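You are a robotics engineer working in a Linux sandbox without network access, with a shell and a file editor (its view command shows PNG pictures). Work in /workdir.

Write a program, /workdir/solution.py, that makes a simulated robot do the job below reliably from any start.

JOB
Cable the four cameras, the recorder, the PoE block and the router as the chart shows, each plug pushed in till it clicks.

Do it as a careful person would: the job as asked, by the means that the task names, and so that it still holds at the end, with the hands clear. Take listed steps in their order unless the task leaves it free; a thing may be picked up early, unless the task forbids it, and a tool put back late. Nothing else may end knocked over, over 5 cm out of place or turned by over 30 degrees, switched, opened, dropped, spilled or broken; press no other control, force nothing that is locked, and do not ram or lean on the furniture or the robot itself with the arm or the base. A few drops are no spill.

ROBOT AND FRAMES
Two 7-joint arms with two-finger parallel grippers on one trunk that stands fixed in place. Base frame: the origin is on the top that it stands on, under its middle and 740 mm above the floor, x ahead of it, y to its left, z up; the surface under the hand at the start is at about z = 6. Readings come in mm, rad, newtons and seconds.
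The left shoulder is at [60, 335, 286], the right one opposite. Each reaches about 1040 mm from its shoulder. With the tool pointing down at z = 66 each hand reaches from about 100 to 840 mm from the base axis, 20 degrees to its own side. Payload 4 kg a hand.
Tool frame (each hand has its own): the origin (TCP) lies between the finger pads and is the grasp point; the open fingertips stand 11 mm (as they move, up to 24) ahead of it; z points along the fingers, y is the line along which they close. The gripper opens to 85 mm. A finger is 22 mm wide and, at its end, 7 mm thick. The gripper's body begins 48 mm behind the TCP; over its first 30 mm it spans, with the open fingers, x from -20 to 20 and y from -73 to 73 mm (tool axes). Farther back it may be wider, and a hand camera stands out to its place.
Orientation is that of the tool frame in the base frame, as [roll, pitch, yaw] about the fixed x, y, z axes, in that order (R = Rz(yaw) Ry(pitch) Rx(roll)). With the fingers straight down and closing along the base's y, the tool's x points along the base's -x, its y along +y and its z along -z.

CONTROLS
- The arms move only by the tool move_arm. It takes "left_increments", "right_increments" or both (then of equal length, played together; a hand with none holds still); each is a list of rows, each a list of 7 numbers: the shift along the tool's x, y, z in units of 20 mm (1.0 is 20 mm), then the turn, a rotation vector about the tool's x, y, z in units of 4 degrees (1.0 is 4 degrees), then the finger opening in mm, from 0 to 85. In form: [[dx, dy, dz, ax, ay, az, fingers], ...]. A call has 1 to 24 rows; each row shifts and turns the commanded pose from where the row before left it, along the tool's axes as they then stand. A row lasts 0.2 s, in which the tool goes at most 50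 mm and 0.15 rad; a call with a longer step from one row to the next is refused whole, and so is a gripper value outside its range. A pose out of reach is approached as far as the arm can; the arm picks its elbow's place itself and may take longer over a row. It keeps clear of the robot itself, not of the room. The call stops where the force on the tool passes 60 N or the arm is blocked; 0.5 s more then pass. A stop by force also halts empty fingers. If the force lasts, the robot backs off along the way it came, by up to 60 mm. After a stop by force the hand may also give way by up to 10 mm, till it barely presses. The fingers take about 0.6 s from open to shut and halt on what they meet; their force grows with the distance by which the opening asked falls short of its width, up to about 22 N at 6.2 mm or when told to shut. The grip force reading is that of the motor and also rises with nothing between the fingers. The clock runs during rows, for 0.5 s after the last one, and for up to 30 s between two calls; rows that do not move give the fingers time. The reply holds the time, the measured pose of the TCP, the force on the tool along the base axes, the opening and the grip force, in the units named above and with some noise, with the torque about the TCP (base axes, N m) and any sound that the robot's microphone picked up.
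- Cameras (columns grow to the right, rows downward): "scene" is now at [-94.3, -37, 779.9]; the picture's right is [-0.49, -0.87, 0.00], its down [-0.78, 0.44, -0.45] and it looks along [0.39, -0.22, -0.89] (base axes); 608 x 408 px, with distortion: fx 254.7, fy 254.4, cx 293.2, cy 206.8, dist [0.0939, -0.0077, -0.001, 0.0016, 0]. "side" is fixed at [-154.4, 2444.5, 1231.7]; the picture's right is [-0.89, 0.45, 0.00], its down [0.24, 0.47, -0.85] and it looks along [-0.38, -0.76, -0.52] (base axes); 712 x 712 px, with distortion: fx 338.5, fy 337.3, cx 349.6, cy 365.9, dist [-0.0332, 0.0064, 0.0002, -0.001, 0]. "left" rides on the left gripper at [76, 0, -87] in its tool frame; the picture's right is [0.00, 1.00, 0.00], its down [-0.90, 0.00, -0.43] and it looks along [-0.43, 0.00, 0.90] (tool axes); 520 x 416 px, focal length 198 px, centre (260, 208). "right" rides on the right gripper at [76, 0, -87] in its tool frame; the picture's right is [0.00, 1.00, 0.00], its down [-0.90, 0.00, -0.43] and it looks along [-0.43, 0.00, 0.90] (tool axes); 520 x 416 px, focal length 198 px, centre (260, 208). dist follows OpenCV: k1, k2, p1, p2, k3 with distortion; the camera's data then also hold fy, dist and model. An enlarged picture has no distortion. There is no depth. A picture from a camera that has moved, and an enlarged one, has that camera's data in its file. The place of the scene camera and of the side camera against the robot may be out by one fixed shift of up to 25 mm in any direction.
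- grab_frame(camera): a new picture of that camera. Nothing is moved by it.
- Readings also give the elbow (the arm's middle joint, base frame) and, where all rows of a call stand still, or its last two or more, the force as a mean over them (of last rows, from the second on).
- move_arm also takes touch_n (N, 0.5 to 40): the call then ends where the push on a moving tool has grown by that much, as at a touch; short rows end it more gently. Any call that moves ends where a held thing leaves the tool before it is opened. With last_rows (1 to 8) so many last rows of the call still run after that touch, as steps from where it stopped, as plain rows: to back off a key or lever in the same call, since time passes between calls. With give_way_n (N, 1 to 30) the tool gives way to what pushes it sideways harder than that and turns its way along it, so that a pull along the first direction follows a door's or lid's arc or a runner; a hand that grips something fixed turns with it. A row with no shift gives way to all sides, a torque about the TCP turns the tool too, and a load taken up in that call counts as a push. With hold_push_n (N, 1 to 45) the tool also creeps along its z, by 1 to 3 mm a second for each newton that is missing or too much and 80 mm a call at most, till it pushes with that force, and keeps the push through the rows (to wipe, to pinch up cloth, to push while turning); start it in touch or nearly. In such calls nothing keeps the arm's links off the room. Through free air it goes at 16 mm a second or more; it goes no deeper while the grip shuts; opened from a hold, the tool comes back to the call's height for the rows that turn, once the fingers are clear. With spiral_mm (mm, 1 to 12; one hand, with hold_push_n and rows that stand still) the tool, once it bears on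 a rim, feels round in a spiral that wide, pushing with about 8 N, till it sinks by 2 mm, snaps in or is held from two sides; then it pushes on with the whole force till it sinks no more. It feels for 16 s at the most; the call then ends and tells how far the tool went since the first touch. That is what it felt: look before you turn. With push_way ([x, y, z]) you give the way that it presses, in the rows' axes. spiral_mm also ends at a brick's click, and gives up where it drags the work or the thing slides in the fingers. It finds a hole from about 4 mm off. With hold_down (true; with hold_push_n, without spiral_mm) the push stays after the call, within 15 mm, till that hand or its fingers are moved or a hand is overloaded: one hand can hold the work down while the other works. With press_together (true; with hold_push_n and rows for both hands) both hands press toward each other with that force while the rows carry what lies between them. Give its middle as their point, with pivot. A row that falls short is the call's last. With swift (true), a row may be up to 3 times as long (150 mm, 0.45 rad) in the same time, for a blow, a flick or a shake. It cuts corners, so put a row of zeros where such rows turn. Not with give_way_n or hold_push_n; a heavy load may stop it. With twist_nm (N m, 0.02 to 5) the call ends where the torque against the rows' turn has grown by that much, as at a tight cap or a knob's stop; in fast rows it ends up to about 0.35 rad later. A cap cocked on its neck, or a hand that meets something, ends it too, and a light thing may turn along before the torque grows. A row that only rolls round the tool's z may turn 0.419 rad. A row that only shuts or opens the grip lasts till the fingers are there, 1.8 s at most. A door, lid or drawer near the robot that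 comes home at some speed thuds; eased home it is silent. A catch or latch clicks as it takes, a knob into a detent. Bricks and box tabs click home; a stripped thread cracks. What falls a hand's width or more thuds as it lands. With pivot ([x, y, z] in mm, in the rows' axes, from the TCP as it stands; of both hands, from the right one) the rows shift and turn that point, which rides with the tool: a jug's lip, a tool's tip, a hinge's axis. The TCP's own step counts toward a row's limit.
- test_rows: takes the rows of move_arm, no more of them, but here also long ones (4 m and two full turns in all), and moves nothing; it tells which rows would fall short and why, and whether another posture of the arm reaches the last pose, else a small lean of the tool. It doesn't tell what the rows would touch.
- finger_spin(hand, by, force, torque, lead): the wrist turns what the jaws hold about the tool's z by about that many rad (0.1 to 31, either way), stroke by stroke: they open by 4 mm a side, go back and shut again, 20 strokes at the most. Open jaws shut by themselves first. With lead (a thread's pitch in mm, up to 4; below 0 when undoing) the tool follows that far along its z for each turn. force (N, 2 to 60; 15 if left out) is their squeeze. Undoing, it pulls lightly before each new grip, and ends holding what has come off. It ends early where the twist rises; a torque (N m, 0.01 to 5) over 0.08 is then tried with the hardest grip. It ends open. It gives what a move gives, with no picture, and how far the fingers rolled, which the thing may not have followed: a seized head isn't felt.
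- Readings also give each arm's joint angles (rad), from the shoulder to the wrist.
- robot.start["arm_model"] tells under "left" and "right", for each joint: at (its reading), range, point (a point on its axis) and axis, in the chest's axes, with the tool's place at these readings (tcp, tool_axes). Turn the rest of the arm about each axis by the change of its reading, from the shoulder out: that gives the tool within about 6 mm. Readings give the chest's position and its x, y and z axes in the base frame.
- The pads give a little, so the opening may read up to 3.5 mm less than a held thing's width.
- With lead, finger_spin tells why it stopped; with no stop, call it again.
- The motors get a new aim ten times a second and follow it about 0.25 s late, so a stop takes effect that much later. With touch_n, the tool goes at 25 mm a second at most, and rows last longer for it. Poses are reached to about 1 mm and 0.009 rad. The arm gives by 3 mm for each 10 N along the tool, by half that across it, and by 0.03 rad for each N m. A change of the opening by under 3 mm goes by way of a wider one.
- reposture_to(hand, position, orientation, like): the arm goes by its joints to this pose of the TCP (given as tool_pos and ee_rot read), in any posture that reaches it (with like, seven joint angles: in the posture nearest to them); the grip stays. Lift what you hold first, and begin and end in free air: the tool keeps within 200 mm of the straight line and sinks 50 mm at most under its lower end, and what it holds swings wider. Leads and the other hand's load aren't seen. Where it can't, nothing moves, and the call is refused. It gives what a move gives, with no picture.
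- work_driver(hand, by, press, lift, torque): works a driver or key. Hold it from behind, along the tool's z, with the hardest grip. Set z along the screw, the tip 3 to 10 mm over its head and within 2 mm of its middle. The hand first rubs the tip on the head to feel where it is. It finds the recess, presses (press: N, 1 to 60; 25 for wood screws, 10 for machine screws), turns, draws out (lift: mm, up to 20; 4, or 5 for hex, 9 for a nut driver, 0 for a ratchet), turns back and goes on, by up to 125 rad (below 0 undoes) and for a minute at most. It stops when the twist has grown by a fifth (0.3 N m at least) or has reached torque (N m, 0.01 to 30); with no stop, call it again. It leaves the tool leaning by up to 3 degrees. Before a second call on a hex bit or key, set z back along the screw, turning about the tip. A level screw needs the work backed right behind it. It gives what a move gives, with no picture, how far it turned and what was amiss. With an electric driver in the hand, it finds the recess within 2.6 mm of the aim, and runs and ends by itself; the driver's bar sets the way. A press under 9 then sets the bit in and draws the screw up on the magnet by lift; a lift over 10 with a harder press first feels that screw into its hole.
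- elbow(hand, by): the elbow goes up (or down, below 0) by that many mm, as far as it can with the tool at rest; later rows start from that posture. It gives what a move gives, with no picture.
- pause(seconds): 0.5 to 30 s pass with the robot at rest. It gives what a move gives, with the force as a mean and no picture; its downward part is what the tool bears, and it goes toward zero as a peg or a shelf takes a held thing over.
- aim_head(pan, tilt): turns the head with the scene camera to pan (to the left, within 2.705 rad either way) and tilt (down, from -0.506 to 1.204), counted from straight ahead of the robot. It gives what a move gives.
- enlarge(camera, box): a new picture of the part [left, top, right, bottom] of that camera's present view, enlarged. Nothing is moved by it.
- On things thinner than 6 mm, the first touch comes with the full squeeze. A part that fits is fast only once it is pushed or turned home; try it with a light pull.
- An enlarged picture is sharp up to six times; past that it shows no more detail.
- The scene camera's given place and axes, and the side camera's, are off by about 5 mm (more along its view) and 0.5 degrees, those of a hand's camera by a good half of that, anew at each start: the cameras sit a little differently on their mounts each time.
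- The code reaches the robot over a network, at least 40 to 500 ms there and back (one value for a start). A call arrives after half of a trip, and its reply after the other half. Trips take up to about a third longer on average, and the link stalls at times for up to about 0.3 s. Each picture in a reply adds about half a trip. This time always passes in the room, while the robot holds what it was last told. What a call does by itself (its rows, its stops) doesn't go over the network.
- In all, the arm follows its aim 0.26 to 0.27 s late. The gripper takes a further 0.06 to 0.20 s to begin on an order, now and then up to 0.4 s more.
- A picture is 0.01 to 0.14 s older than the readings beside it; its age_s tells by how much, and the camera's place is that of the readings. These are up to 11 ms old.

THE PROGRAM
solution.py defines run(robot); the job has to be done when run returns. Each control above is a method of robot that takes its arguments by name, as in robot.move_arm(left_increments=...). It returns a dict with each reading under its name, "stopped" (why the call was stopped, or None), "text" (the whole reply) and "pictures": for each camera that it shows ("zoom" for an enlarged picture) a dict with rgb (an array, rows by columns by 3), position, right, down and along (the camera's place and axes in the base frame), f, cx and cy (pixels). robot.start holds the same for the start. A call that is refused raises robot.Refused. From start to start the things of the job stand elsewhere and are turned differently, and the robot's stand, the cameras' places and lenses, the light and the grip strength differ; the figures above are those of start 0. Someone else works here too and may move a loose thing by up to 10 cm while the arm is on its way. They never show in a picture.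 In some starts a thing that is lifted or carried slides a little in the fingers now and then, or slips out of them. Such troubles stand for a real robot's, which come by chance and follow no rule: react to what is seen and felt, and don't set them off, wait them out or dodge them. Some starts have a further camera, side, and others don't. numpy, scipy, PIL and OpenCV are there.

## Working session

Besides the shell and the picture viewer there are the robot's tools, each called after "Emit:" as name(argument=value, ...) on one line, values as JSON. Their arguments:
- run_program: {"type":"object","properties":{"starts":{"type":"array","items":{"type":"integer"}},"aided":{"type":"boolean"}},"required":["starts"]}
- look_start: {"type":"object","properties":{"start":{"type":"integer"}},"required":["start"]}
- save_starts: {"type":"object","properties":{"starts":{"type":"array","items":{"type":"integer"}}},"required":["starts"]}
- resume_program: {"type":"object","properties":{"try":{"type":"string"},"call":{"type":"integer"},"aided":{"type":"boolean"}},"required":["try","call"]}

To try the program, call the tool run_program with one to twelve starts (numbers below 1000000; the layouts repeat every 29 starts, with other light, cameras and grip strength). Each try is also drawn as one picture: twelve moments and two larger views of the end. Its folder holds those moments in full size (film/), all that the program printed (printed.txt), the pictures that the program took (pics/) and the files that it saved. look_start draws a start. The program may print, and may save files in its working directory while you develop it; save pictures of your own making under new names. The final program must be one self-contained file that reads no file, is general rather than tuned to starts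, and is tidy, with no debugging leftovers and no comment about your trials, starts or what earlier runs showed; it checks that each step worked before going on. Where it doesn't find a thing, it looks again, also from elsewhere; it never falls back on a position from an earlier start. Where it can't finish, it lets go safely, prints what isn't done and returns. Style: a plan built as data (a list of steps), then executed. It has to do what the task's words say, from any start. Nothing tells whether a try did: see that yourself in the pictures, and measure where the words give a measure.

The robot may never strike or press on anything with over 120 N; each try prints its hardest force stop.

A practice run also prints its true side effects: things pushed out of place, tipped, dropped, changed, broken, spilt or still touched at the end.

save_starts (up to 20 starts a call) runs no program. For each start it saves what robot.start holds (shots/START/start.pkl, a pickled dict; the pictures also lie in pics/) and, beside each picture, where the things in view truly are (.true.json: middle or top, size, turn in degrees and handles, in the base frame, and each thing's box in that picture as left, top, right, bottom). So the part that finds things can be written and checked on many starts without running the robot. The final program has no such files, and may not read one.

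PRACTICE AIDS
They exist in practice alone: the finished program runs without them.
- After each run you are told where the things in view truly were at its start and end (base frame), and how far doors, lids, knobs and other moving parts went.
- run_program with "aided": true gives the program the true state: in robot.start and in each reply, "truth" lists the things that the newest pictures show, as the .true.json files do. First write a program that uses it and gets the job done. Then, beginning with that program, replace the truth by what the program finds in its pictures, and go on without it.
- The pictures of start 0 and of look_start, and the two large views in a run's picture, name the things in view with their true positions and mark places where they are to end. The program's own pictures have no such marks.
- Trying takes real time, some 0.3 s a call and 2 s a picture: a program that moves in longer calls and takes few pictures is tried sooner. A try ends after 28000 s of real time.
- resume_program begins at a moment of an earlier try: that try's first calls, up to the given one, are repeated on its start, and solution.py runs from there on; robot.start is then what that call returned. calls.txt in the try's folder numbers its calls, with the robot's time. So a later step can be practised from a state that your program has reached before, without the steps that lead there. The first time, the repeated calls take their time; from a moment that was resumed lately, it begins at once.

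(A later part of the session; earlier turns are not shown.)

```bash
cd /workdir && cat src/c_sockets.py src/f_holds.py src/y_dev.py
```

```text
# ---------------------------------------------------------------- the bullet cameras' loose sockets
# A socket's origin is in its face, on the line along which a plug goes in.

SOCKETS = {'camera B': 131.5, 'camera C': 51}   # where along the row their cables leave the cameras' feet
FEET, CABLE = 235, 226                          # how far back those are, and how far a socket reaches from there
SOCKET_AXIS = 8.6
LABEL, BODY = np.array([11.6, 0, 11.2]), np.array([11.6, 0, 1.4])   # their middles
SOCKET = (Pattern()
          .panel((LABEL[0] - 7.5, LABEL[0] + 7.5), (-7.5, 7.5), LABEL[2], YELLOW, 1.2)
          .edge((3, -8, 10.6), (3, 8, 10.6), X, Z, BRIGHT, 1.0))
NOTCH = (Pattern()   # the top of its opening, with the slot for the latch
         .panel(0, (-1.9, 1.9), (5.3, 7.2), -BRIGHT, 0.5, '+lr')
         .edge((0, 3.6, 4.1), (0, 5.5, 4.1), -Z, -X, -BRIGHT, 0.4)
         .edge((0, -3.6, 4.1), (0, -5.5, 4.1), -Z, -X, -BRIGHT, 0.4))


def yellow(tints):
    return (tints @ YELLOW > 0.55) & (tints[..., 0] - tints[..., 1] < 0.33)


def label_mask(view, points):
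    return yellow(view.sample(view.logs(), points) - np.median(view.logs(), (0, 1))) & view.shows(points)


def fit_socket(views, pose, ranges, samples):
    """A socket's pose and score; a twisted cable may stand it on an edge."""
    fits = [SOCKET.fit(views, SOCKET.changed(pose, np.array([0, 0, 0, roll, 0, 0])), ranges, (1.5, 0.8), samples)
            for roll in (0, -45, 45)]
    return max(fits, key=lambda fit: fit[1] - abs(fit[0].angles[2]) / 900)


def letter_on(view, socket):
    """B has a bar across its middle, where C is open."""
    def shade(x, y):
        return view.sample(view.logs(), socket(LABEL + np.stack(np.meshgrid(x, y, [0]), -1)[:, :, 0]))[..., :2].mean()
    paper, stem = shade([-4, 0, 4], [-5.5, 5.5]), shade([-2, 0, 2], [1.6, 2.2])
    note('letter', paper, stem, shade([0, 0.4, 0.8], [-1.4, -0.6, 0.2]))  #dev
    return 'B' if shade([0, 0.4, 0.8], [-1.4, -0.6, 0.2]) < (paper + stem) / 2 else 'C'


def socket_plan(row, z):
    return Plan(row.p[:2] + (-70, -20), row.p[:2] + (200, 182), z, 0.5)


def find_sockets(view, row, least):
    """The poses of the sockets whose labels show with at least that score, by their cameras' names."""
    plan = socket_plan(row, SOCKET_AXIS + LABEL[2])
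    patches, count = ndimage.label(ndimage.binary_fill_holes(ndimage.binary_closing(label_mask(view, plan.points), iterations=2)))
    found = []
    for index in range(1, count + 1):
        points = plan.points[patches == index]
        if 90 < len(points) * plan.grain ** 2 < 400:
            guesses = [Pose.at(points.mean(0), heading).ahead(*-LABEL) for heading in range(0, 360, 10)]
            guess = max(guesses, key=lambda pose: SOCKET.scores([view], pose, np.zeros((1, 6)), 1.5)[0] + 0.15 * pose.R[0, 0])
            pose, score = fit_socket([view], guess, (2, 2, 0, 22, 0, 12), 128)
            note('socket', row.inverse() * pose, score)  #dev
            if score > least:
                found.append((score, letter_on(view, pose), Pose.at(pose(LABEL), pose.heading).ahead(*-LABEL)))
    return {f'camera {letter}': pose for _, letter, pose in sorted(found, key=lambda entry: entry[0])}


def find_fallen_socket(views, row, other):
    """The pose of a socket that has rolled onto its side, from its white body and the views' glimpses of its label; or None."""
    plan = socket_plan(row, 11)
    white = lead_masks(views[0], plan)['white'] | label_mask(views[0], plan.points)
    spots = row.inverse()(plan.points)
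    white = ndimage.binary_closing(white, iterations=3) & (room_at(spots) > 1) & (spots[..., 0] < 165)
    width = ndimage.distance_transform_edt(white) * plan.grain * (np.linalg.norm(plan.points - other(BODY), axis=-1) > 19)
    if width.max() < 7.8:
        return None
    middle = plan.points[width > width.max() - 0.7].mean(0)
    body = max((Pose.at(middle, heading) for heading in range(-130, 131, 3)),
               key=lambda pose: plan.value(white, pose(grid((13, 32), (-3, 4)))).mean())
    right, left = (sum(label_mask(view, body(grid((-7, 8), y))[None]).sum() for view in views) for y in ((-16, -3), (4, 17)))
    outwards = 87 - row.inverse()(middle)[1]
    upright = label_mask(views[0], body.at_height(20)(grid((-7, 8), (-4, 5)))[None]).mean() > 0.25   # a cable lies across its label
    note('fallen', row.inverse() * body, width.max(), right, left)  #dev
    return body.ahead(-BODY[0]).at_height(SOCKET_AXIS) * Pose.at((0, 0, 0), roll=0 if upright else 90 * np.sign(right - left or outwards))


# ---------------------------------------------------------------- holding things

# The hand's pose in the thing's frame, the thing's width, how much higher the fingers may grip it, and the entries.
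Grip = namedtuple('Grip', 'hold width slack entries')
# How awkward a way in is, the opening on the way down, and the poses through which the hand then slides to its hold.
Entry = namedtuple('Entry', 'cost opening slide', defaults=[()])

HOLDER_LEAN, JOIN_LEAN = -32, 27   # the hands that join a socket and a plug lean away from each other
LOW = 0.8                          # the height of the fingertips over the bench


def tips_at(point, lean, width):
    """The hand's pose when its fingers, shut on that width, end over the point and reach down to it."""
    return hand_at(point, 0, lean).moved(z=11 * abs(np.sin(np.radians(lean)))).ahead(z=-fingertips(width))


def plug_hold(lean):
    """The hand's pose in a plug's frame: as low as the bench allows, and just clear of a port's face."""
    front = np.clip(5.5 + 29 * np.tan(np.radians(lean)), -1, 2.5 + max(lean, 0) / 27)
    return tips_at((front - 11 * np.cos(np.radians(lean)), 0, LOW - 5), lean, 13)


def socket_hold(lean):
    """The hand's pose in a socket's frame; all leans share the spot on which the pads press."""
    return hand_at((14, 0, 17 - SOCKET_AXIS), 0, lean).ahead(z=6.5 - fingertips(21))


def lean_of(load):
    return np.degrees(np.arctan2(load.R[2, 0], -load.R[0, 0]))


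def lying(plug):
    """A plug's pose as it is gripped: flat on the bench, unless it plainly lies on something or its cable does."""
    dip = np.clip(plug.angles[1], -5, 25) * (abs(plug.angles[1]) > 5)
    return Pose.at(plug.p, plug.heading, dip).at_height(max(plug.p[2] if plug.p[2] > 7 else 5, 4 + dip / 3))


def boot_grip(scene, plug, colour, lean):
    """A grip on the plug's boot, from above or, where that is crowded, by sliding up along its cable."""
    def crowding(place, opening, weight):
        tip, finger = opening / 2 + 8, opening / 2 + 15
        return sum(share * scene.covered(place, (-12.5, 12.5), y, but=colour) for inner, outer, share in
                   ((opening / 2 - 2, tip, weight), (tip, finger, 1 / 60)) for y in ((inner, outer), (1 - outer, 1 - inner)))

    plug, hold = lying(plug), plug_hold(lean)
    tips = hold([0, 0, fingertips(13)])
    buried = scene.covered(plug, (-17, 2), (-5, 6), but=colour) / 7
    weight = 1 / 50 if plug.p[2] > 7 else 1 / 10   # a raised plug is gripped above what it lies on
    above = min(Entry((28 - opening) / 8 + 2 * buried + crowding(plug.ahead(tips[0]), opening, weight), opening)
                for opening in (28, 23, 19))
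    places = scene.trace(colour, plug)[:14]
    slide = [plug.inverse() * place * tips_at((0, 0, LOW - 5), lean, 13) for place in places]
    crossed = np.cumsum([scene.covered(place, (-2, 3), (-7, 8), but=colour) for place in places]) / 40
    entries = [Entry(2 + index / 7 + 20 * min(1, buried + crossed[index]) + crowding(places[index], 11, 1 / 10), 11, slide[index::-2])
               for index in range(1, len(places), 2)]
    entries = [above, *sorted((entry for entry in entries if entry.cost < 15), key=lambda entry: entry.cost)[:2]]
    return Grip(hold, 13, max(2, 1.3 - tips[2]), sorted(entries, key=lambda entry: entry.cost))


def cable_grip(scene, plug, colour, lean):
    """A grip on the cable behind the plug, where it lies most free; None if the cable doesn't show."""
    def crowding(entry):
        index, place = entry
        return index + scene.covered(place, (-14, 15), (-16, 17), but=colour)

    places = scene.trace(colour, plug)[2:]
    if not places:
        return None
    _, place = min(enumerate(places), key=crowding)
    return Grip(lying(plug).inverse() * place.at_height(0) * tips_at((0, 0, LOW), lean, 5), 5, 2.5, [Entry(0, 16)])


def reach_in(arm, thing, grip, entry):
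    """Brings the fingers to both sides of a thing; tells whether they got there."""
    start, *slide = [thing * pose for pose in (*entry.slide, grip.hold)]
    up = np.cross(thing.level().R[:, 0], thing.R[:, 1])
    if not (arm.nudge(start.moved(*32 * up), start.moved(*16 * up), force=5, opening=entry.opening) and arm.nudge(start, force=3, mm=2.5)):
        note('touched', arm.pose.p - start.p)  #dev
        arm.move(arm.pose.moved(z=1.2))
    higher = max(0, arm.aim.p[2] - start.p[2])
    if higher > grip.slack or not slide:
        return higher <= grip.slack
    arm.grip(grip.width + 7, 3)
    arm.nudge(*(pose.moved(z=higher) for pose in slide), force=5, mm=5)
    note('slid in', arm.pose.p - slide[-1].p, arm.reading('contact_force'))  #dev
    keep(arm.look(thing.p, 110), 'slid')  #dev
    return np.linalg.norm(arm.pose.p - slide[-1].moved(z=higher).p) < 4.5


def take(arm, thing, grip, shut=0, spare=0):
    """Gets the fingers to a thing and shuts them on it; it may prove wider by what is spare."""
    for entry in grip.entries:
        note('entry', entry.cost, entry.opening, len(entry.slide))  #dev
        if reach_in(arm, thing, grip, entry):
            break
        arm.nudge(arm.aim.at_height((thing * grip.hold).p[2] + 32), force=8)
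    else:
        raise Trouble("something lay in the fingers' way")
    began, force = arm.cell.reply['time'], arm.reading('contact_force')
    width = arm.grip(shut, 5)
    note('take', arm.name, width, arm.pose.p - (thing * grip.hold).p, arm.reading('contact_force'), arm.cell.reply['time'] - began)  #dev
    pinched = arm.cell.reply['time'] - began > 4.5 or np.linalg.norm(arm.reading('contact_force') - force) > 5
    if pinched or not -2.5 < width - grip.width < grip.width / 5 + 1 + spare:
        raise Trouble('the fingers did not shut on the thing as they should')
    arm.load = arm.pose.inverse() * thing


def pick_up(arm, scene, plug, colour, grip):
    """Takes a plug just off the bench, first drawing it out from under any lead that lies across its nose."""
    take(arm, lying(plug), grip)
    drawn = lying(plug).ahead((-28 if grip.width > 10 else -48) * scene.is_crossed(plug, colour, 0 if grip.width > 10 else -25))
    carry(arm, [drawn.moved(z=2), drawn.moved(z=25)])


def see_held(arm, colour, plain=0.7):
    """Makes sure that the plug is in the fingers; if that share of its edges shows, measures how it sits there."""
    pattern, lean = held_pattern(colour), lean_of(arm.load)
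    expected = arm.pose * Pose(arm.load.p * (1, 0, 1), hand_at((0, 0, 0), 0, lean).R.T)
    view = arm.look(expected([8, 0, 0]), 85)
    keep(view, 'held_' + colour, load=(arm.load.p, arm.load.R))  #dev
    unmoved, _ = pattern.fit([view], arm.pose * arm.load, (1.2, 1, 1, 0, 2, 1), (0.6,), 96)
    slid, score = pattern.fit([view], expected, (7, 1.5, 2, 0, 12, 3), (1.2, 0.6))
    pose, share = max((pattern.refine([view], guess, expected, (3, 1, 1.5, 1, dip, 2)) for guess, dip in ((unmoved, 3), (slid, 8))),
                      key=lambda fit: fit[1])
    ray = expected(8 * X) - view.camera.p
    pose = pose.moved(*0.75 * ray * (ray @ (expected(8 * X) - pose(8 * X))) / (ray @ ray))   # one view hardly tells distance
    front = (pose.inverse() * arm.pose)([[-11, 0, fingertips(13)], [-11, 0, fingertips(13) - 30]])[:, 0].max()
    note('held', colour, expected.inverse() * pose, score, share, 'front', front)  #dev
    if score < 0.25 or not 11 < arm.reading('opening') < 15.5 or (share > plain and front > TIP - SEATED - 0.5):
        raise Trouble(f'the {colour} plug does not sit well in the fingers')
    if share > plain:
        arm.load = arm.pose.inverse() * pose
    return view


def carry(arm, way, then=None):
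    """Takes what the hand holds along the way, pulling only lightly; a long way names the poses that come then."""
    route, later = ([pose * arm.load.inverse() for pose in poses] for poses in (way, then or ()))
    if not (arm.nudge(*route, force=9) if then is None else arm.steer(route, later, mm=21, touch_n=9)):
        raise Trouble('a cable was caught on its way')


def rise(arm):
    """Lifts an empty hand clear, backing out of any cable that it has caught."""
    start = arm.aim
    for x, y in ((0, 0), (30, 0), (-30, 30), (-30, -30)):
        if arm.nudge(start.moved(x, y), start.moved(x, y).at_height(max(start.p[2], 150)), force=8):
            return
        arm.nudge(start, force=8, opening=40)


def put_down(arm, height):
    """Lowers what the hand holds until it rests; gives the height at which it does."""
    def lowered(z):
        return arm.aim.moved(z=min(0, z - (arm.pose * arm.load).p[2]))

    if arm.nudge(lowered(height + 14), force=5):
        arm.nudge(lowered(height - 1), force=2.5, mm=2.5)
    return (arm.pose * arm.load).p[2]


def let_go(arm):
    arm.grip(min(85, max(arm.opening, arm.reading('opening') + 9)))
    arm.load = None
    arm.nudge(arm.aim.moved(z=45), force=8)


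# ---------------------------------------------------------------- pushing a plug in

class Port:
    """An opening for a plug; that of a held socket goes with the hand that holds it."""

    def __init__(self, pose, holder=None):
        self.holder, self.place = holder, holder.pose.inverse() * pose if holder else pose

    @property
    def pose(self):
        return self.holder.pose * self.place if self.holder else self.place


def tip_in(arm, port):
    return (port.pose.inverse() * arm.pose * arm.load)(TIP * X)


def tip_to(arm, port, depth, y=0.0, z=0.0):
    return port.pose.ahead(depth - TIP, y, z) * arm.load.inverse()


def poke(arm, port, y, z, clicks):
    """Pushes the plug lightly against that spot of the port; tells whether it is in and has locked."""
    tip = tip_in(arm, port)
    clear = np.clip(tip[0], -4.5, 0) - 2.5
    way = [tip_to(arm, port, clear, *tip[1:]), tip_to(arm, port, clear, y, z)]
    if port.holder:   # a stop by force would make the holder give way, so the arms' own give limits this push
        arm.move(*way, tip_to(arm, port, 4, y, z), mm=2.5, rest=3)
        note('probe', np.array([y, z]), tip_in(arm, port), arm.reading('contact_force'), port.holder.reading('contact_force'))  #dev
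        way = []
    if way or port.pose.R[:, 0] @ arm.reading('contact_force') > -4.5:
        arm.nudge(*way, tip_to(arm, port, SEATED + 4, y, z), force=7, mm=1.5)
        note('poke', np.array([y, z]), tip_in(arm, port), arm.reading('contact_force'), arm.cell.clicks - clicks)  #dev
    return locks(arm, port, y, z, clicks)


def locks(arm, port, y, z, clicks):
    """Pushes home a plug that has found the hole; tells whether it has clicked or, failing that, twice withstands a pull."""
    for _ in range(2):
        if not 11 < arm.reading('opening') < 15.5:
            raise Trouble('the plug slipped from the fingers')
        if tip_in(arm, port)[0] > 4 and arm.cell.clicks == clicks:
            arm.nudge(tip_to(arm, port, SEATED + 6, y, z), force=13, mm=1.5)
            note('harder', tip_in(arm, port), arm.reading('contact_force'), arm.cell.clicks - clicks)  #dev
        (depth, *aside), clicked = tip_in(arm, port), arm.cell.clicks > clicks
        if clicked and depth > SEATED - 4:
            return True
        if not clicked and (depth > SEATED + 2.5 or np.abs(aside).max() > (3.5 if depth > 4 else 8)):
            raise Trouble('the plug went past its port')
        if not (clicked or depth > 4) or arm.nudge(tip_to(arm, port, depth - 14, y, z), force=8, mm=1.5):
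            return False
        note('holds', tip_in(arm, port), arm.reading('contact_force'), arm.cell.clicks - clicks)  #dev
        arm.nudge(tip_to(arm, port, depth - 0.5, y, z), force=12, mm=1.5)
        if arm.cell.clicks == clicks:   # a plug that jams askew rights itself in loosened fingers
            arm.grip(19)
            arm.grip(0)
    return clicked or depth > SEATED - 2.5


def push_in(arm, sight, rounds):
    """Tries the spots where the hole most likely is, till the plug clicks; sight() looks and gives the port."""
    steps, clicks = np.arange(-5, 5.1, 0.2), arm.cell.clicks
    y, z = np.meshgrid(steps, steps, indexing='ij')
    untried = np.ones_like(y)
    for _ in range(rounds):
        port, depths = sight(), [0]
        for _ in range(7):
            # A plug that touches late is nearer to the camera than it seems, and so higher.
            middle = 0 if port.holder else -np.clip(0.8 * np.median(depths), -3, 3)
            likely = (1 + y ** 2 + ((z - middle) / 1.6) ** 2) ** -2.5
            best = ndimage.gaussian_filter(likely * untried, 2.5).argmax()
            if poke(arm, port, y.flat[best], z.flat[best], clicks):
                return
            depth, hit_y, hit_z = tip_in(arm, port)
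            depths.append(depth)
            untried *= 1 - 0.92 * np.exp(-((y - hit_y) / 0.65) ** 4 - ((z - hit_z) / 0.65) ** 4)
        untried **= 0.6
        arm.nudge(tip_to(arm, port, -10), force=8, mm=4)
    raise Trouble('the plug did not click')

class Cell:
    def __init__(self, robot):
        self.robot, self.reply, self.row = robot, robot.start, None
        LOG[:]=[self]
        self.left, self.right = Arm(self,'left'), Arm(self,'right')
        self.left.other, self.right.other = self.right, self.left
    def call(self, control, **a):
        reply = getattr(self.robot, control)(**a)
        if control!='enlarge': self.reply = reply
        return reply
```

```bash
cd /workdir && cat dev/t_fallen.py; cat src/z_exp.py | head -60; cat dev/build.sh; cat dev/s2.sh; cat dev/lg.sh; cat dev/pp.sh
```

```text
exec(open('/workdir/dev/off.py').read())
ims=[]
for a in sys.argv[1:]:
    r,s,n=a.split(':'); vs=[load(f'/workdir/runs/{r}_start{s}/{int(n)+k:03d}_sockets.pkl') for k in range(3)]; v=vs[0]
    found=[find_sockets(w,v.row,0.65 if i else .35) for i,w in enumerate(vs)]
    f=find_fallen_socket(vs,v.row,[p for d in found for p in d.values()][-1]); print(a,[list(d) for d in found],f and v.row.inverse()*f)
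    if f:
        for w in vs: ims.append(patch(w,f.level().at_height(21),(45,25,0),(0,-1,0),(-1,0,0),50,55,0.25,10,a))
sheet(ims,6)


def which(robot):
    for k in range(29):
        s = pickle.load(open(f'/workdir/shots/{k}/start.pkl', 'rb'))
        if np.abs(np.array(s['left_tool_pos']) - robot.start['left_tool_pos']).max() < 2 and np.abs(np.array(s['right_tool_pos']) - robot.start['right_tool_pos']).max() < 2:
            return k


def truth_plugs(cell, colour):
    t = cell.robot.grab_frame(camera='scene').get('truth') or []
    return t


def x1(job):
    cell = job.cell; arm = cell.right
    cell.left.move(hand_at((400, 450, 400)))
    def trial(pose, joint, value, branch):
        Q = arm.chain.postures([pose])[0][0, branch][6:-6]
        q = Q[np.argmin(np.abs(np.abs(Q[:, joint]) - value) + 0.001 * np.abs(np.arange(len(Q)) - len(Q) // 2))]
        try: arm.reposture(pose, q)
        except Trouble: return
        note('TRIAL', joint, value, 'asked', q, 'got', arm.joints)
        arm.move(rest=8); note('  still', arm.joints)
        for dz, mm in ((20, 5), (-20, 5), (40, 20), (-40, 20), (20, 2), (-20, 2)):
            arm.move(arm.aim.moved(z=dz), mm=mm); note('  moved', dz, mm, arm.joints)
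    for v in (2.5, 2.65, 2.8, 2.95): trial(hand_at((420, -150, 200)), 6, v, 0)
    for v in (2.5, 2.7, 2.9): trial(hand_at((420, -250, 200)), 4, v, 1)
    for x in (330, 300, 280, 265): trial(hand_at((x, -335, 150), 50), 3, 2.4, 0)


def free_plug(job, colour, tag):
    cell = job.cell
    t = cell.robot.grab_frame(camera='scene').get('truth')
    pickle.dump((tag, t, cell.row.p), open('truths.pkl', 'ab'))


def grab(job, colour, y):
    lead, cell = job.leads[colour], job.cell
    wide = cell.survey((SURVEY_X, y))
    plugs = lead.loose_plugs(wide)
    note('plugs', [(round(float(s), 2), cell.row.inverse() * p) for s, p in plugs])
    plug = min((p for s, p in plugs), key=lambda p: p.p[1])
    trip = lead.trip(plug, [], [cell.left], RELAY_LEANS)
    scene = lead.look_down(plug, trip)
    plug, up = lead.inspect(scene, plug, trip)
    note('LATCH UP', up)
    return lead, trip, scene, plug


def x2(job):
    cell = job.cell; cell.learn(); arm = cell.left
    lead, trip, scene, plug = grab(job, 'orange', 200)
    goal = cell.row * Pose((-75, 30, 45))
    way = lifted(plug, goal)
    arm.travel(poised(plug, trip.lean), then=[p * plug_hold(trip.lean) for p in way])
    pick_up(arm, scene, plug, 'orange', boot_grip(scene, plug, 'orange', trip.lean))
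    carry(arm, way[:3], then=way[3:])
    other = cell.right
    other.travel(hand_at(cell.row((-110, -170, 170)), 0) * Pose(R=turn(X, 0)), opening=85)
#!/bin/bash
# usage: build.sh [main parts...]
cd /workdir; cat src/a_base.py src/b_pattern.py src/c_things.py src/c_plugs.py src/c_sockets.py src/d_arm.py "$@" > solution.py; python3 -m py_compile solution.py
#!/bin/bash
dev/sm.sh "$@" | sed 's/RELAY \(.\)[a-z]* \([0-9]*\) [^;]*/R\1\2/g; s/PLAN \[\([^;]*\)\]/P \1/; s/ arm has no room for its way/-noroom/g; s/a cable was caught on its way/CAUGHT/g; s/ hand lost what it held/-lost/g; s/something lay in fingers way/inway/g; s/fingers did not shut on thing as they should/badshut/g; s/ hand did not get where it was sent/-notthere/g; s/ plug is no longer where it was seen/-gone/g; s/ plug does not sit well in fingers/-sitsbad/g; s/socket of camera //g; s/ plug cannot be laid elsewhere/-nolay/g; s/no hand reaches /noreach-/g' | python3 -c "
import sys,re
for l in sys.stdin:
    out=[];prev=None;n=0
    for e in l.rstrip().split(';'):
        k=re.sub(r'^\d+ ','',e)
        if k==prev and k[:1]!='+': n+=1; continue
        if n: out[-1]+=' x%d'%(n+1)
        n=0; prev=k; out.append(e)
    print(';'.join(out))"
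#!/bin/bash
# usage: lg.sh run from to [extra exclude]
awk -v a=$2 -v b=$3 '$1>=a && $1<=b' runs/$1/log.txt | grep -v "travel\|marks\|calibration\|stopped\|letter\|costs\|PLAN\|harder\|opening${4:+\\|$4}" | sed 's/np.float64//g; s/ -0.0 0.0>/>/g; s/ 5.1 |/ |/g' | cut -c1-140
#!/bin/bash
# pp.sh run cols scale start:num ...
r=$1;c=$2;s=$3;shift 3; f=""
for a in "$@"; do f="$f $(ls runs/${r}_start${a%%:*}/$(printf %03d ${a##*:})_*.pkl)"; done
python3 dev/pm.py v/a.png $c $s $f
```

```bash
cd /workdir && grep -n "fallen" runs/0{30,31,32}_start*/log.txt | head -20; ls runs/032_start43/*sockets.pkl runs/032_start46/*sockets.pkl | xargs -n1 basename | tr '\n' ' '; history | tail -3
```

```text
runs/030_start17/log.txt:234: 486.2 fallen <41.7 58.3 15.0 | 17.0 -0.0 0.0> 10.31 24 0
runs/030_start17/log.txt:338: 768.9 fallen <41.8 58.3 15.0 | 14.0 -0.0 0.0> 10.3 25 9
runs/032_start46/log.txt:500:1031.0 fallen <28.4 80.3 14.9 | 14.0 -0.0 0.0> 9.96 15 0
014_sockets.pkl 025_sockets.pkl 032_sockets.pkl 033_sockets.pkl 034_sockets.pkl 058_sockets.pkl 059_sockets.pkl 060_sockets.pkl 061_sockets.pkl 062_sockets.pkl 063_sockets.pkl 064_sockets.pkl 065_sockets.pkl 066_sockets.pkl 068_sockets.pkl 069_sockets.pkl 070_sockets.pkl 071_sockets.pkl 072_sockets.pkl 073_sockets.pkl 074_sockets.pkl 075_sockets.pkl 076_sockets.pkl 078_sockets.pkl 079_sockets.pkl 080_sockets.pkl 081_sockets.pkl 082_sockets.pkl 083_sockets.pkl 084_sockets.pkl 085_sockets.pkl 086_sockets.pkl 088_sockets.pkl 089_sockets.pkl 090_sockets.pkl 091_sockets.pkl 092_sockets.pkl 093_sockets.pkl 094_sockets.pkl 095_sockets.pkl 096_sockets.pkl 098_sockets.pkl 099_sockets.pkl 100_sockets.pkl 101_sockets.pkl 102_sockets.pkl 103_sockets.pkl 104_sockets.pkl 105_sockets.pkl 106_sockets.pkl 111_sockets.pkl 112_sockets.pkl 113_sockets.pkl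 114_sockets.pkl 115_sockets.pkl 116_sockets.pkl 117_sockets.pkl 118_sockets.pkl 119_sockets.pkl 121_sockets.pkl 122_sockets.pkl 123_sockets.pkl 124_sockets.pkl 125_sockets.pkl 126_sockets.pkl 127_sockets.pkl 128_sockets.pkl 129_sockets.pkl 131_sockets.pkl 132_sockets.pkl 133_sockets.pkl 134_sockets.pkl 135_sockets.pkl 136_sockets.pkl 137_sockets.pkl 138_sockets.pkl 139_sockets.pkl 141_sockets.pkl 142_sockets.pkl 143_sockets.pkl 144_sockets.pkl 145_sockets.pkl 146_sockets.pkl 147_sockets.pkl 148_sockets.pkl 149_sockets.pkl 151_sockets.pkl 152_sockets.pkl 153_sockets.pkl 154_sockets.pkl 155_sockets.pkl 156_sockets.pkl 157_sockets.pkl 158_sockets.pkl 159_sockets.pkl 014_sockets.pkl 025_sockets.pkl 030_sockets.pkl 034_sockets.pkl 037_sockets.pkl 040_sockets.pkl 046_sockets.pkl 049_sockets.pkl 053_sockets.pkl 056_sockets.pkl 059_sockets.pkl 082_sockets.pkl 083_sockets.pkl 084_sockets.pkl 087_sockets.pkl 088_sockets.pkl 089_sockets.pkl 092_sockets.pkl 093_sockets.pkl 094_sockets.pkl 097_sockets.pkl 098_sockets.pkl 099_sockets.pkl 102_sockets.pkl 103_sockets.pkl 104_sockets.pkl 110_sockets.pkl 111_sockets.pkl 112_sockets.pkl 115_sockets.pkl 116_sockets.pkl 117_sockets.pkl 120_sockets.pkl 121_sockets.pkl 122_sockets.pkl 125_sockets.pkl 126_sockets.pkl 127_sockets.pkl 130_sockets.pkl 131_sockets.pkl 132_sockets.pkl 178_sockets.pkl 181_sockets.pkl 185_sockets.pkl 186_sockets.pkl 
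```

```bash
cd /workdir && cat src/d_arm.py
```

```text
# ---------------------------------------------------------------- the arms

FRAME, FOCAL = np.array([520, 416]), 198.2
HAND_BALLS = np.array([[76, 0, -87, 25], [-30, 0, -120, 25], [45, 0, -165, 25], [0, 0, -125, 40],
                       [0, 38, -55, 22], [0, -38, -55, 22], [0, 20, -20, 15], [0, -20, -20, 15],
                       [0, 10, 10, 11], [0, -10, 10, 11]], float)
LINK_MARGINS = np.interp(np.arange(17), (5, 10), (28, 0))   # the elbow's place is less sure than the wrist's
JOINT_MARGINS = np.array([0.225, 0.2, 0.225, 0.1, 0.225, 0.15, 0.225])   # nearer to its ends, a joint pushes the elbow aside
MAST_BALLS = np.array([[-z / 9, 0, z, 45] for z in range(0, 800, 60)], float)


def link_balls(*joints):
    """Balls (x, y, z, radius) along the links from joint to joint."""
    joints = np.broadcast_arrays(*joints)
    points = np.concatenate([np.linspace(a, b, 7, axis=-2)[..., 1:, :] for a, b in zip(joints, joints[1:])], -2)
    return np.concatenate([points, np.full_like(points[..., :1], 46)], -1)


def hand_balls(tool):
    return np.column_stack([tool(HAND_BALLS[:, :3]), HAND_BALLS[:, 3]])


def gap_between(balls, others):
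    """The least gap from each set of balls to the others."""
    gaps = (cdist(balls[..., :3].reshape(-1, 3), others[:, :3]) - others[:, 3]).min(1)
    return (gaps.reshape(balls.shape[:-1]) - balls[..., 3]).min(-1)


def shoulder_freedom(q):
    """Where this is small, the elbow is hard to foresee."""
    return np.hypot(np.sin(q[..., 1]), np.cos(q[..., 2]))


def stations_of(route):
    return [route[0], *(step for start, goal in zip(route, route[1:]) for step in start.towards(goal, 40, 7))]


STEERING, NO_WAY = 1.5, 1e4   # the costs of swinging the elbow aside, and of what cannot be done


def tolls(rooms, least):
    """The cost of postures with those kinds of room."""
    return (10 * np.exp(-np.maximum(rooms, -10) / 6) + NO_WAY * (rooms < least)).sum(0)


class Course:
    """For each posture that an arm can have at each station of its way, what the rest of the way costs."""

    def __init__(self, arm, stations, other, joints=None):
        postures, elbows = arm.chain.postures(stations)
        self.stations, self.postures = stations, postures.reshape(len(stations), -1, 7)
        rooms = arm.rooms(postures, elbows, stations, other).reshape(-1, *self.postures.shape[:2])
        least = 5 if joints is None else np.minimum(-10, rooms[:, :1, self.nearest(0, joints), None] - 3)
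        own_costs = tolls(rooms, least) + np.tile(0.2 * SWIVELS ** 2 + 30 * (SWIVELS / SWIVELS[-1]) ** 16, 4)
        own_costs += 5 * ndimage.gaussian_filter1d((own_costs >= NO_WAY) * 1.0, 1.5)   # the elbow may stray a little
        apart = np.abs(np.subtract.outer(*[np.arange(rooms.shape[2])] * 2))
        steering = STEERING * (apart > 0) + 0.05 * apart
        self.leeway, self.costs, self.aims = rooms[0], np.zeros_like(own_costs), np.zeros(own_costs.shape, int)
        next_postures, next_costs = self.postures[-1], 6 * own_costs[-1]   # the arm stays a while at the end
        for i in reversed(range(len(stations))):
            jumps, barred = cdist(self.postures[i], next_postures), own_costs[i] >= NO_WAY
            breaks = (np.abs(np.diff(self.postures[i], axis=0)).max(1) > 1) | barred[1:] | barred[:-1]
            parts = np.cumsum(np.append(0, breaks | (stations[i].p[2] < 80)))
            options = next_costs[jumps.argmin(1)] + NO_WAY * (jumps.min(1) > 1.2) + steering + NO_WAY * (parts[:, None] != parts)
            self.aims[i], self.costs[i] = options.argmin(1), own_costs[i] + options.min(1)
            next_postures, next_costs = self.postures[i], self.costs[i]

    def nearest(self, index, q):
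        return np.linalg.norm(self.postures[index] - q, axis=1).argmin()

    def cost(self, q):
        return self.costs[0, self.nearest(0, q)]

    def beginnings(self):
        """The best posture to begin in, for each branch."""
        best = self.costs[0].reshape(4, -1).argmin(1) + np.arange(4) * len(SWIVELS)
        return self.postures[0, best[self.costs[0, best] < NO_WAY]]

    def steering(self, q):
        """The postures by which the elbow is to be swung aside before the arm sets out."""
        now = self.nearest(0, q)
        aim = self.aims[0, now]
        return self.postures[0, np.linspace(now, aim, 1 + (abs(aim - now) + 4) // 5).round().astype(int)[1:]]

    def free_run(self, chain, q, last):
        """The station up to which the elbow can be left to itself."""
        doubt = -10
        for index in range(1, last + 1):
            q = chain.follow(q, self.stations[index])
            now = self.nearest(index, q)
            doubt += 4 if shoulder_freedom(q) > 0.45 else 20
            strays = np.abs(self.postures[index, now] - q).max() > 0.3
            if strays or self.costs[index, now] >= NO_WAY or self.leeway[index, now] < doubt:
                return max(1, index - 1)
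            if self.aims[index, now] != now:
                return index
        return last


class Arm:
    def __init__(self, cell, name):
        self.cell, self.name = cell, name
        self.chain = Chain(cell.reply['arm_model'][name], np.array(cell.reply['chest position']))
        self.side = np.sign(self.chain.shoulder[1])
        self.opening = float(np.clip(self.reading('opening'), 0, 85))
        self.correction, self.shift = Pose(), np.zeros(3)
        self.other, self.parked = None, False
        self.rest = (350, 480, 380) if self.side > 0 else (370, -330, 380)
        self.row = None        # the row's pose by this arm's readings
        self.load = None       # the pose of what it holds, in the tool's frame
        self.aim = self.pose   # the commanded pose; the hand lands a little off it, anew with each move

    def reading(self, what):
        return np.array(self.cell.reply[f'{self.name}_{what}'], float)

    @property
    def pose(self):
        return Pose(self.reading('tool_pos'), Rotation.from_euler('xyz', self.reading('ee_rot')).as_matrix())

    @property
    def joints(self):
        return self.reading('joint angles')

    def body(self, q=None):
        points, _, tool = self.chain.forward(self.joints if q is None else q)
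        return np.vstack([link_balls(*points[1:6:2], tool(-165 * Z)), hand_balls(tool)])

    # ------------------------------------------------------------ planning

    def pedestal(self):
        return np.array([[*self.chain.shoulder[:2], z, 48] for z in range(40, 300, 60)])

    def rooms(self, q, elbows, tools, other):
        """The room (mm) of postures: of links and hand to the surroundings and to the robot, and in the joints."""
        wrists, flanges = (np.array([[tool(-back * Z)] for tool in tools]) for back in (self.chain.lengths[2], 165))
        links = link_balls(self.chain.shoulder, elbows, wrists, flanges)[:, None, :, 1:]
        hands = np.array([[[hand_balls(tool)]] for tool in tools])
        fixed, row = np.vstack([MAST_BALLS, self.other.pedestal(), other]), self.cell.row
        gaps = [FAR if row is None else (room_at(row.inverse()(balls[..., :3])) - balls[..., 3] - margin).min(-1)
                for balls, margin in ((links, LINK_MARGINS), (hands, 0))]
        ends = ((np.minimum(q - self.chain.low, self.chain.high - q) - JOINT_MARGINS) * [200, 200, 200, 400, 200, 200, 200]).min(-1)
        return np.array(np.broadcast_arrays(
            gaps[0], 40 + 10 * gaps[1],
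            np.minimum(gap_between(links, fixed), gap_between(hands, fixed)) - 10,
            np.minimum(gap_between(links[..., -7:, :], self.pedestal()), gap_between(hands, self.pedestal())) - 10,
            np.maximum(ends, ends / 4), np.minimum(8 + 50 * shoulder_freedom(q), 12 + 80 * np.abs(q[..., 5]))))

    def rooms_in(self, postures):
        """The same for a run of postures, leaving out the joints."""
        points, _, tools = zip(*map(self.chain.forward, postures))
        return self.rooms(np.array(postures)[:, None, None], np.array(points)[:, 3:4], tools, self.other.body())[:4, :, 0, 0]

    def course(self, route):
        """The course from where the arm is."""
        return Course(self, stations_of([self.aim, *route]), self.other.body(), self.joints)

    def can(self, route):
        """Whether the arm has room for the route, once the other one is out of the way."""
        at_rest = self.other.chain.postures([hand_at(self.other.rest)])[0][0, 0, len(SWIVELS) // 2]
        return len(Course(self, stations_of(route), self.other.body(None if self.other.parked else at_rest)).beginnings()) > 0

    def can_now(self, route):
        """Whether it has room for the route from where it is, without a change of posture."""
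        return Course(self, stations_of([self.aim, *route]), self.other.body()).cost(self.joints) < NO_WAY

    def swing(self, goal):
        """The postures on the way to the goal by the joints, and the tool's poses in them."""
        postures = np.linspace(self.joints, goal, 3 + int(np.abs(goal - self.joints).max() * 6))[1:]
        return postures, [self.chain.forward(q)[2] for q in postures]

    def swing_cost(self, goal):
        postures, tools = self.swing(goal)
        low = any(tool.p[2] < 110 for tool in tools)
        return tolls(self.rooms_in(postures), 0).sum() + NO_WAY * low + 3 + 1.5 * np.abs(goal - self.joints).max()

    # ------------------------------------------------------------ moving

    def move(self, *route, mm=40, rest=0, opening=None, **options):
        """Goes along the route in straight lines, mm to a row, and rests for some rows; tells if it got there."""
        self.opening, self.parked = self.opening if opening is None else float(opening), False
        poses, rows, stopped = [self.aim], [], None
        for start, goal in zip((self.aim, *route), route):
            for step in start.towards(goal, mm, min(7.0, max(2.0, mm / 4))):
                change = poses[-1].inverse() * step
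                shift = np.round(change.p / 20, 2)   # the robot takes rows to two decimals
                swing = np.round(np.degrees(Rotation.from_matrix(change.R).as_rotvec()) / 4, 2)
                rows.append([*shift.tolist(), *swing.tolist(), self.opening])
                poses.append(poses[-1] * Pose(shift * 20, Rotation.from_rotvec(np.radians(swing * 4)).as_matrix()))
        rows += [[0.0] * 6 + [self.opening]] * rest
        for first in range(0, len(rows), 24):
            stopped = self.cell.call('move_arm', **{f'{self.name}_increments': rows[first:first + 24]}, **options)['stopped']
            if stopped:
                note('   stopped', self.name, re.sub(r'.*hand.: |the |tool |\(.*?\)', '', stopped)[:150], self.pose, self.reading('contact_force'))  #dev
                break
        self.aim = poses[-1]
        if stopped:
            row = re.search(r'row (\d+)', stopped)
            row = first + int(row[1]) if row else len(poses)
            touched = 'asked' in stopped and row < len(poses)
            self.aim = poses[row - 1].nearest_towards(poses[row], self.pose) if touched else self.pose
        if route:
            off = self.aim.inverse() * self.pose
            self.aim = self.aim.between(self.pose, 0.2 if np.linalg.norm(off.p) < 2.5 and angle_of(off.R) < 1.5 else 1)
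        if stopped and 'left the tool' in stopped:
            self.load = None
            raise Trouble(f'the {self.name} hand lost what it held')
        if not stopped and np.linalg.norm(self.pose.p - poses[-1].p) >= 12: note('   SHORT', self.name, poses[-1], self.pose, self.joints)  #dev
        return not stopped and np.linalg.norm(self.pose.p - poses[-1].p) < 12

    def nudge(self, *route, force, mm=20, opening=None):
        """Goes slowly along the route till it meets that force; tells whether it got to the end."""
        return self.move(*route, mm=mm, opening=opening, touch_n=force)

    def grip(self, opening, rows=4):
        self.move(opening=opening, rest=rows)
        return float(self.reading('opening'))

    def drift(self, stations, **options):
        """Goes by the stations with the elbow left to itself, if that stays well away from everything."""
        postures = list(itertools.accumulate(stations, self.chain.follow, initial=self.joints))
        rooms = self.rooms_in(postures)
        note('   DRIFT', self.name, rooms.min(1))  #dev
        if (rooms.min(1) < np.minimum((30, -10, -10, -10), rooms[:, 0] - 3)).any():
            raise Trouble(f'the {self.name} arm has no room for its way')
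        return self.move(*stations, **options)

    def steer(self, route, then=(), **options):
        """Goes along the route, swinging the elbow aside where it lacks room for that or for what comes then."""
        stations, beyond = stations_of([self.aim, *route])[1:], stations_of([route[-1], *then])[1:]
        while True:
            course = Course(self, [self.aim, *stations, *beyond], self.other.body(), self.joints)
            if course.cost(self.joints) >= NO_WAY:
                if not beyond:
                    return self.drift(stations, **options)
                note('   NO WAY BEYOND', self.name)  #dev
                beyond = []
                continue
            for q in course.steering(self.joints):
                self.reposture(course.stations[0], q)
                note('   steered', self.name, q, self.joints - q)  #dev
            if not stations:
                return True
            count = course.free_run(self.chain, self.joints, len(stations))
            if not self.move(*stations[:count], **options):
                return False
            if course.leeway[count, course.nearest(count, self.joints)] < 15: note('   LEEWAY', course.leeway[count, course.nearest(count, self.joints)], self.joints)  #dev
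            stations = stations[count:]

    def travel(self, *route, then=(), opening=None):
        """Goes through free air along the route, in a posture that also suits the poses that come then."""
        for _ in range(2):
            course = self.course([*route, *then])
            cost = course.cost(self.joints)
            note('   travel', self.name, route[-1], 'cost', cost)  #dev
            if cost > min(course.costs[0].min() + 15, 100):
                route = self.change_posture(route, then, min(cost, NO_WAY))
            if not self.steer(route, then, mm=41, rest=1, opening=opening):
                raise Trouble(f'the {self.name} hand did not get where it was sent')
            if self.course(then).cost(self.joints) < NO_WAY:
                return
            route = route[-1:]

    def change_posture(self, route, then, cost):
        """Takes a posture that costs less, over the route's start or high up, if there is one; gives the route that is left."""
        first = next((i for i, pose in enumerate(route) if np.linalg.norm((pose.p - self.aim.p)[:2]) > 3), len(route) - 1)
        aloft, risen = (470, 200 * self.side, 420), self.aim.at_height(max(self.aim.p[2], 140))
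        starts = [route[first].at_height(max(route[first].p[2], z)) for z in (140, 280)] + [Pose(aloft, route[first].R)]
        courses = [Course(self, stations_of([start, *route[first:], *then]), self.other.body()) for start in starts]
        choices = [(course.cost(q), q) for course in courses for q in course.beginnings()]
        for stop in (None, aloft, (480, 330 * self.side, 560), (520, 60 * self.side, 330)):
            if not any(rest + (40 if stop else 8) < cost for rest, _ in choices):
                break
            with suppress(Trouble):
                self.steer(self.way_to(stop) if stop else [risen], mm=41)
            total, q = min(((rest + self.swing_cost(q), q) for rest, q in choices), key=lambda choice: choice[0])
            if total < min(cost, NO_WAY if stop else min(rest for rest, _ in choices) + 40):
                note('   reposture', self.name, q, stop, total)  #dev
                self.swing_to(q)
                return route[first:]
        return route

    def reposture(self, pose, q):
        self.cell.call('reposture_to', hand=self.name, position=pose.p.tolist(), like=q.tolist(),
                       orientation=Rotation.from_matrix(pose.R).as_euler('xyz').tolist())
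        self.aim, self.parked = self.pose, False

    def swing_to(self, q, splits=3):
        """Goes to the posture by the joints, in parts where the robot refuses the whole."""
        tools, half = self.swing(q)[1], (self.joints + q) / 2
        path = np.array([tool.p for tool in tools])
        chord = np.linspace(self.pose.p, path[-1], len(path) + 1)[1:]
        if not splits:
            return self.reposture(tools[-1], q)
        if np.linalg.norm(path - chord, axis=1).max() < 170 and path[:, 2].min() > chord[:, 2].min() - 40:
            with suppress(Trouble):
                return self.reposture(tools[-1], q)
        self.swing_to(half, splits - 1)
        self.swing_to(q, splits - 1)

    def way_to(self, point):
        """The easiest route up and to the point, with the fingers down."""
        risen, heading = self.aim.at_height(max(self.aim.p[2], 150)), wrapped(self.aim.heading + 180)
        routes = [[risen, hand_at(point, heading)] for heading in (0, -45, 45, -90, 90, heading)]
        return min(routes, key=lambda route: self.course(route).cost(self.joints))

    def park(self):
        """Goes up and out to its own side."""
        if not self.parked:
            self.travel(*self.way_to(self.rest))
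            self.parked = True

    # ------------------------------------------------------------ looking

    def view(self, picture):
        return View(picture, float(self.reading('opening')), self.correction, self.shift)

    def look(self, target, width):
        """An enlarged picture that spans about width (mm) at the target."""
        seen = (self.pose * CAMERA * self.correction).inverse()(target)
        half = np.clip(width / np.linalg.norm(seen) * FOCAL / FRAME[0], 1 / 6, 1) * FRAME / 2
        middle = np.clip(seen[:2] / max(seen[2], 1.0) * FOCAL + FRAME / 2, half, FRAME - half)
        box = np.round(np.concatenate([middle - half, middle + half])).astype(int).tolist()
        return self.view(self.cell.call('enlarge', camera=self.name, box=box)['pictures']['zoom'])

    def learn_camera(self):
        """Looks at the recorder from several sides to learn how the camera sits, and where the row is."""
        row = self.cell.row
        middle = row(RECORDER_MARKS[[0, -1]].mean(0))
        poses = [hand_at(middle + offset, heading, lean) for offset, heading, lean in (
            ((40, 80, 110), 0, 0), ((20, 0, 75), -45, 0), ((10, 0, 95), 0, 14), ((20, 0, 75), 45, 0), ((40, -80, 110), 0, 0))]
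        self.travel(self.pose.at_height(max(self.pose.p[2], 220)), poses[0].at_height(220), then=poses, opening=85)
        views, offsets = [], []
        for pose in poses:
            self.travel(pose)
            views.append(self.look(middle, 215))
            keep(views[-1], f'{self.name}_cal')  #dev
            offsets.append((self.pose * CAMERA).p - views[-1].given.p)
        self.shift = np.mean(offsets, 0)
        self.correction, self.row = calibrate([View(view.picture, 85, shift=self.shift) for view in views], row)
        self.cell.row = self.row
```

```bash
cd /workdir && python3 dev/t_fallen.py 032:43:32 032:43:58 032:46:82 032:46:130 2>&1 | tail; cat dev/off.py; grep -n "socket\|Socket" runs/032_start43/printed.txt | head; ls runs/032_start43 | grep -v pkl
```

```text
032:43:32 [['camera C'], ['camera C'], ['camera C']] <40.9 36.7 8.4 | 23.0 -0.0 90.0>
032:43:58 [['camera C'], ['camera C'], ['camera C']] <41.0 37.2 8.4 | 23.0 -0.0 90.0>
032:46:82 [['camera C'], ['camera C'], ['camera C']] <17.1 77.3 8.5 | 14.0 -0.0 90.0>
032:46:130 [['camera C'], ['camera C'], []] <109.2 87.2 8.5 | -7.0 -0.0 90.0>
(440, 1200, 3)
import sys,pickle,glob,json,os
sys.path.insert(0,'/workdir')
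import numpy as np
np.set_printoptions(precision=2,suppress=True,linewidth=170)
src=''.join(open(f'/workdir/src/{p}.py').read() for p in os.environ.get('PARTS','a_base b_pattern c_things c_plugs c_sockets d_arm').split())
exec(compile(src,'parts','exec'))
def note(*a): 
    if VERB[0]: print(*a)
VERB=[False]
def load(f,corr=None,opening=85,**k):
    d=pickle.load(open(f,'rb'))
    v=View(d['pic'],d.get('opening',opening),corr if corr is not None else Pose(*d['corr']),d.get('shift',np.zeros(3))); v.d=d; v.name=f
    if d.get('row') is not None: v.row=Pose(*d['row'])
    return v
from PIL import Image, ImageDraw
def cal_run(r,h,row):
    vs=[load(f'/workdir/runs/{r}/{h}_cal{i}.pkl',Pose()) for i in range(4)]
    px=[find_marks(v,row) for v in vs]
    def un(x): return Pose(x[:3],Rotation.from_rotvec(np.radians(x[3:6])).as_matrix()),Pose.at([*x[6:8],x[9]],x[8])
    def mis(x):
        c,P=un(x); out=[x[:3]/3,x[3:6]/.3,x[9:]/1.5]
        for v,p in zip(vs,px):
            v.camera=v.given*c; out.append((v.project(P(RECORDER_MARKS))-p).ravel()/.15)
        return np.concatenate(out)
    return un(least_squares(mis,[0]*6+[*row.p[:2],0,0]).x)
def patch(v,frame,o,ex,ey,w,h,res,step=5,label=''):
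    """ortho patch; o = local point at top-left, ex/ey unit local directions"""
    i,j=np.meshgrid(np.arange(int(w/res)),np.arange(int(h/res)))
    o,ex,ey=map(lambda a:np.array(a,float),(o,ex,ey))
    P=frame(o+i[...,None]*res*ex+j[...,None]*res*ey)
    I=Image.fromarray(v.sample(v.rgb,P)); d=ImageDraw.Draw(I)
    for t in np.arange(-1000,1000,1.0):
        u=(t-o@np.abs(ex))*ex.sum()/res
        if 0<=u<I.width:
            d.line([u,0,u,3 if t%step else 8],fill=(255,0,0))
            if t%step==0: d.text((u+2,8),'%g'%t,fill=(255,0,0))
        u=(t-o@np.abs(ey))*ey.sum()/res
        if 0<=u<I.height:
            d.line([0,u,3 if t%step else 8,u],fill=(255,0,0))
            if t%step==0: d.text((10,u-5),'%g'%t,fill=(255,0,0))
    d.text((30,I.height-12),label,fill=(0,255,0))
    return np.array(I)
def sheet(ims,cols,out='/workdir/v/a.png'):
    h=max(i.shape[0] for i in ims); w=max(i.shape[1] for i in ims)
    W=np.zeros((h*((len(ims)+cols-1)//cols),w*cols,3),np.uint8)
    for j,i in enumerate(ims): W[j//cols*h:j//cols*h+i.shape[0],j%cols*w:j%cols*w+i.shape[1]]=i
    Image.fromarray(W).save(out); print(W.shape)
exec(compile(open('/workdir/src/e_scene.py').read(),'scene','exec'))
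PAL={'white':(255,255,255),'black':(0,255,0),'red':(255,0,0),'orange':(255,160,0),'pink':(255,150,220),'purple':(120,0,255)}
def draw(sc,scale=1,label=''):
    im=sc.view.sample(sc.view.rgb,sc.plan.points); m=np.full_like(im,70); m[~sc.open]=30
    for c,k in sc.masks.items(): m[k]=PAL[c]
    o=np.hstack([im[::-1,::-1],m[::-1,::-1]]); I=Image.fromarray(cv2.resize(o,None,fx=scale,fy=scale,interpolation=cv2.INTER_AREA)); ImageDraw.Draw(I).text((2,2),label,fill=(255,255,0)); return np.array(I)
def whole(files,scale=1.0,label=''):
    vs=[load(f) for f in files]; row=vs[0].row
    pl=Plan(row.p[:2]+(-330,-650),row.p[:2]+(90,330),5,1/scale); out=np.zeros(pl.points.shape,np.uint8); best=np.full(pl.points.shape[:2],1e9)
    for v in vs:
        d=np.abs(pl.points[...,1]-v.camera.p[1])+1e6*~v.shows(pl.points); k=(d<best)&(d<1e6); out[k]=v.sample(v.rgb,pl.points)[k]; best[k]=d[k]
    I=Image.fromarray(out[::-1,::-1]); ImageDraw.Draw(I).text((2,2),label,fill=(255,255,0)); return np.array(I)
calls.txt
film.png
log.txt
printed.txt
solution.py
```

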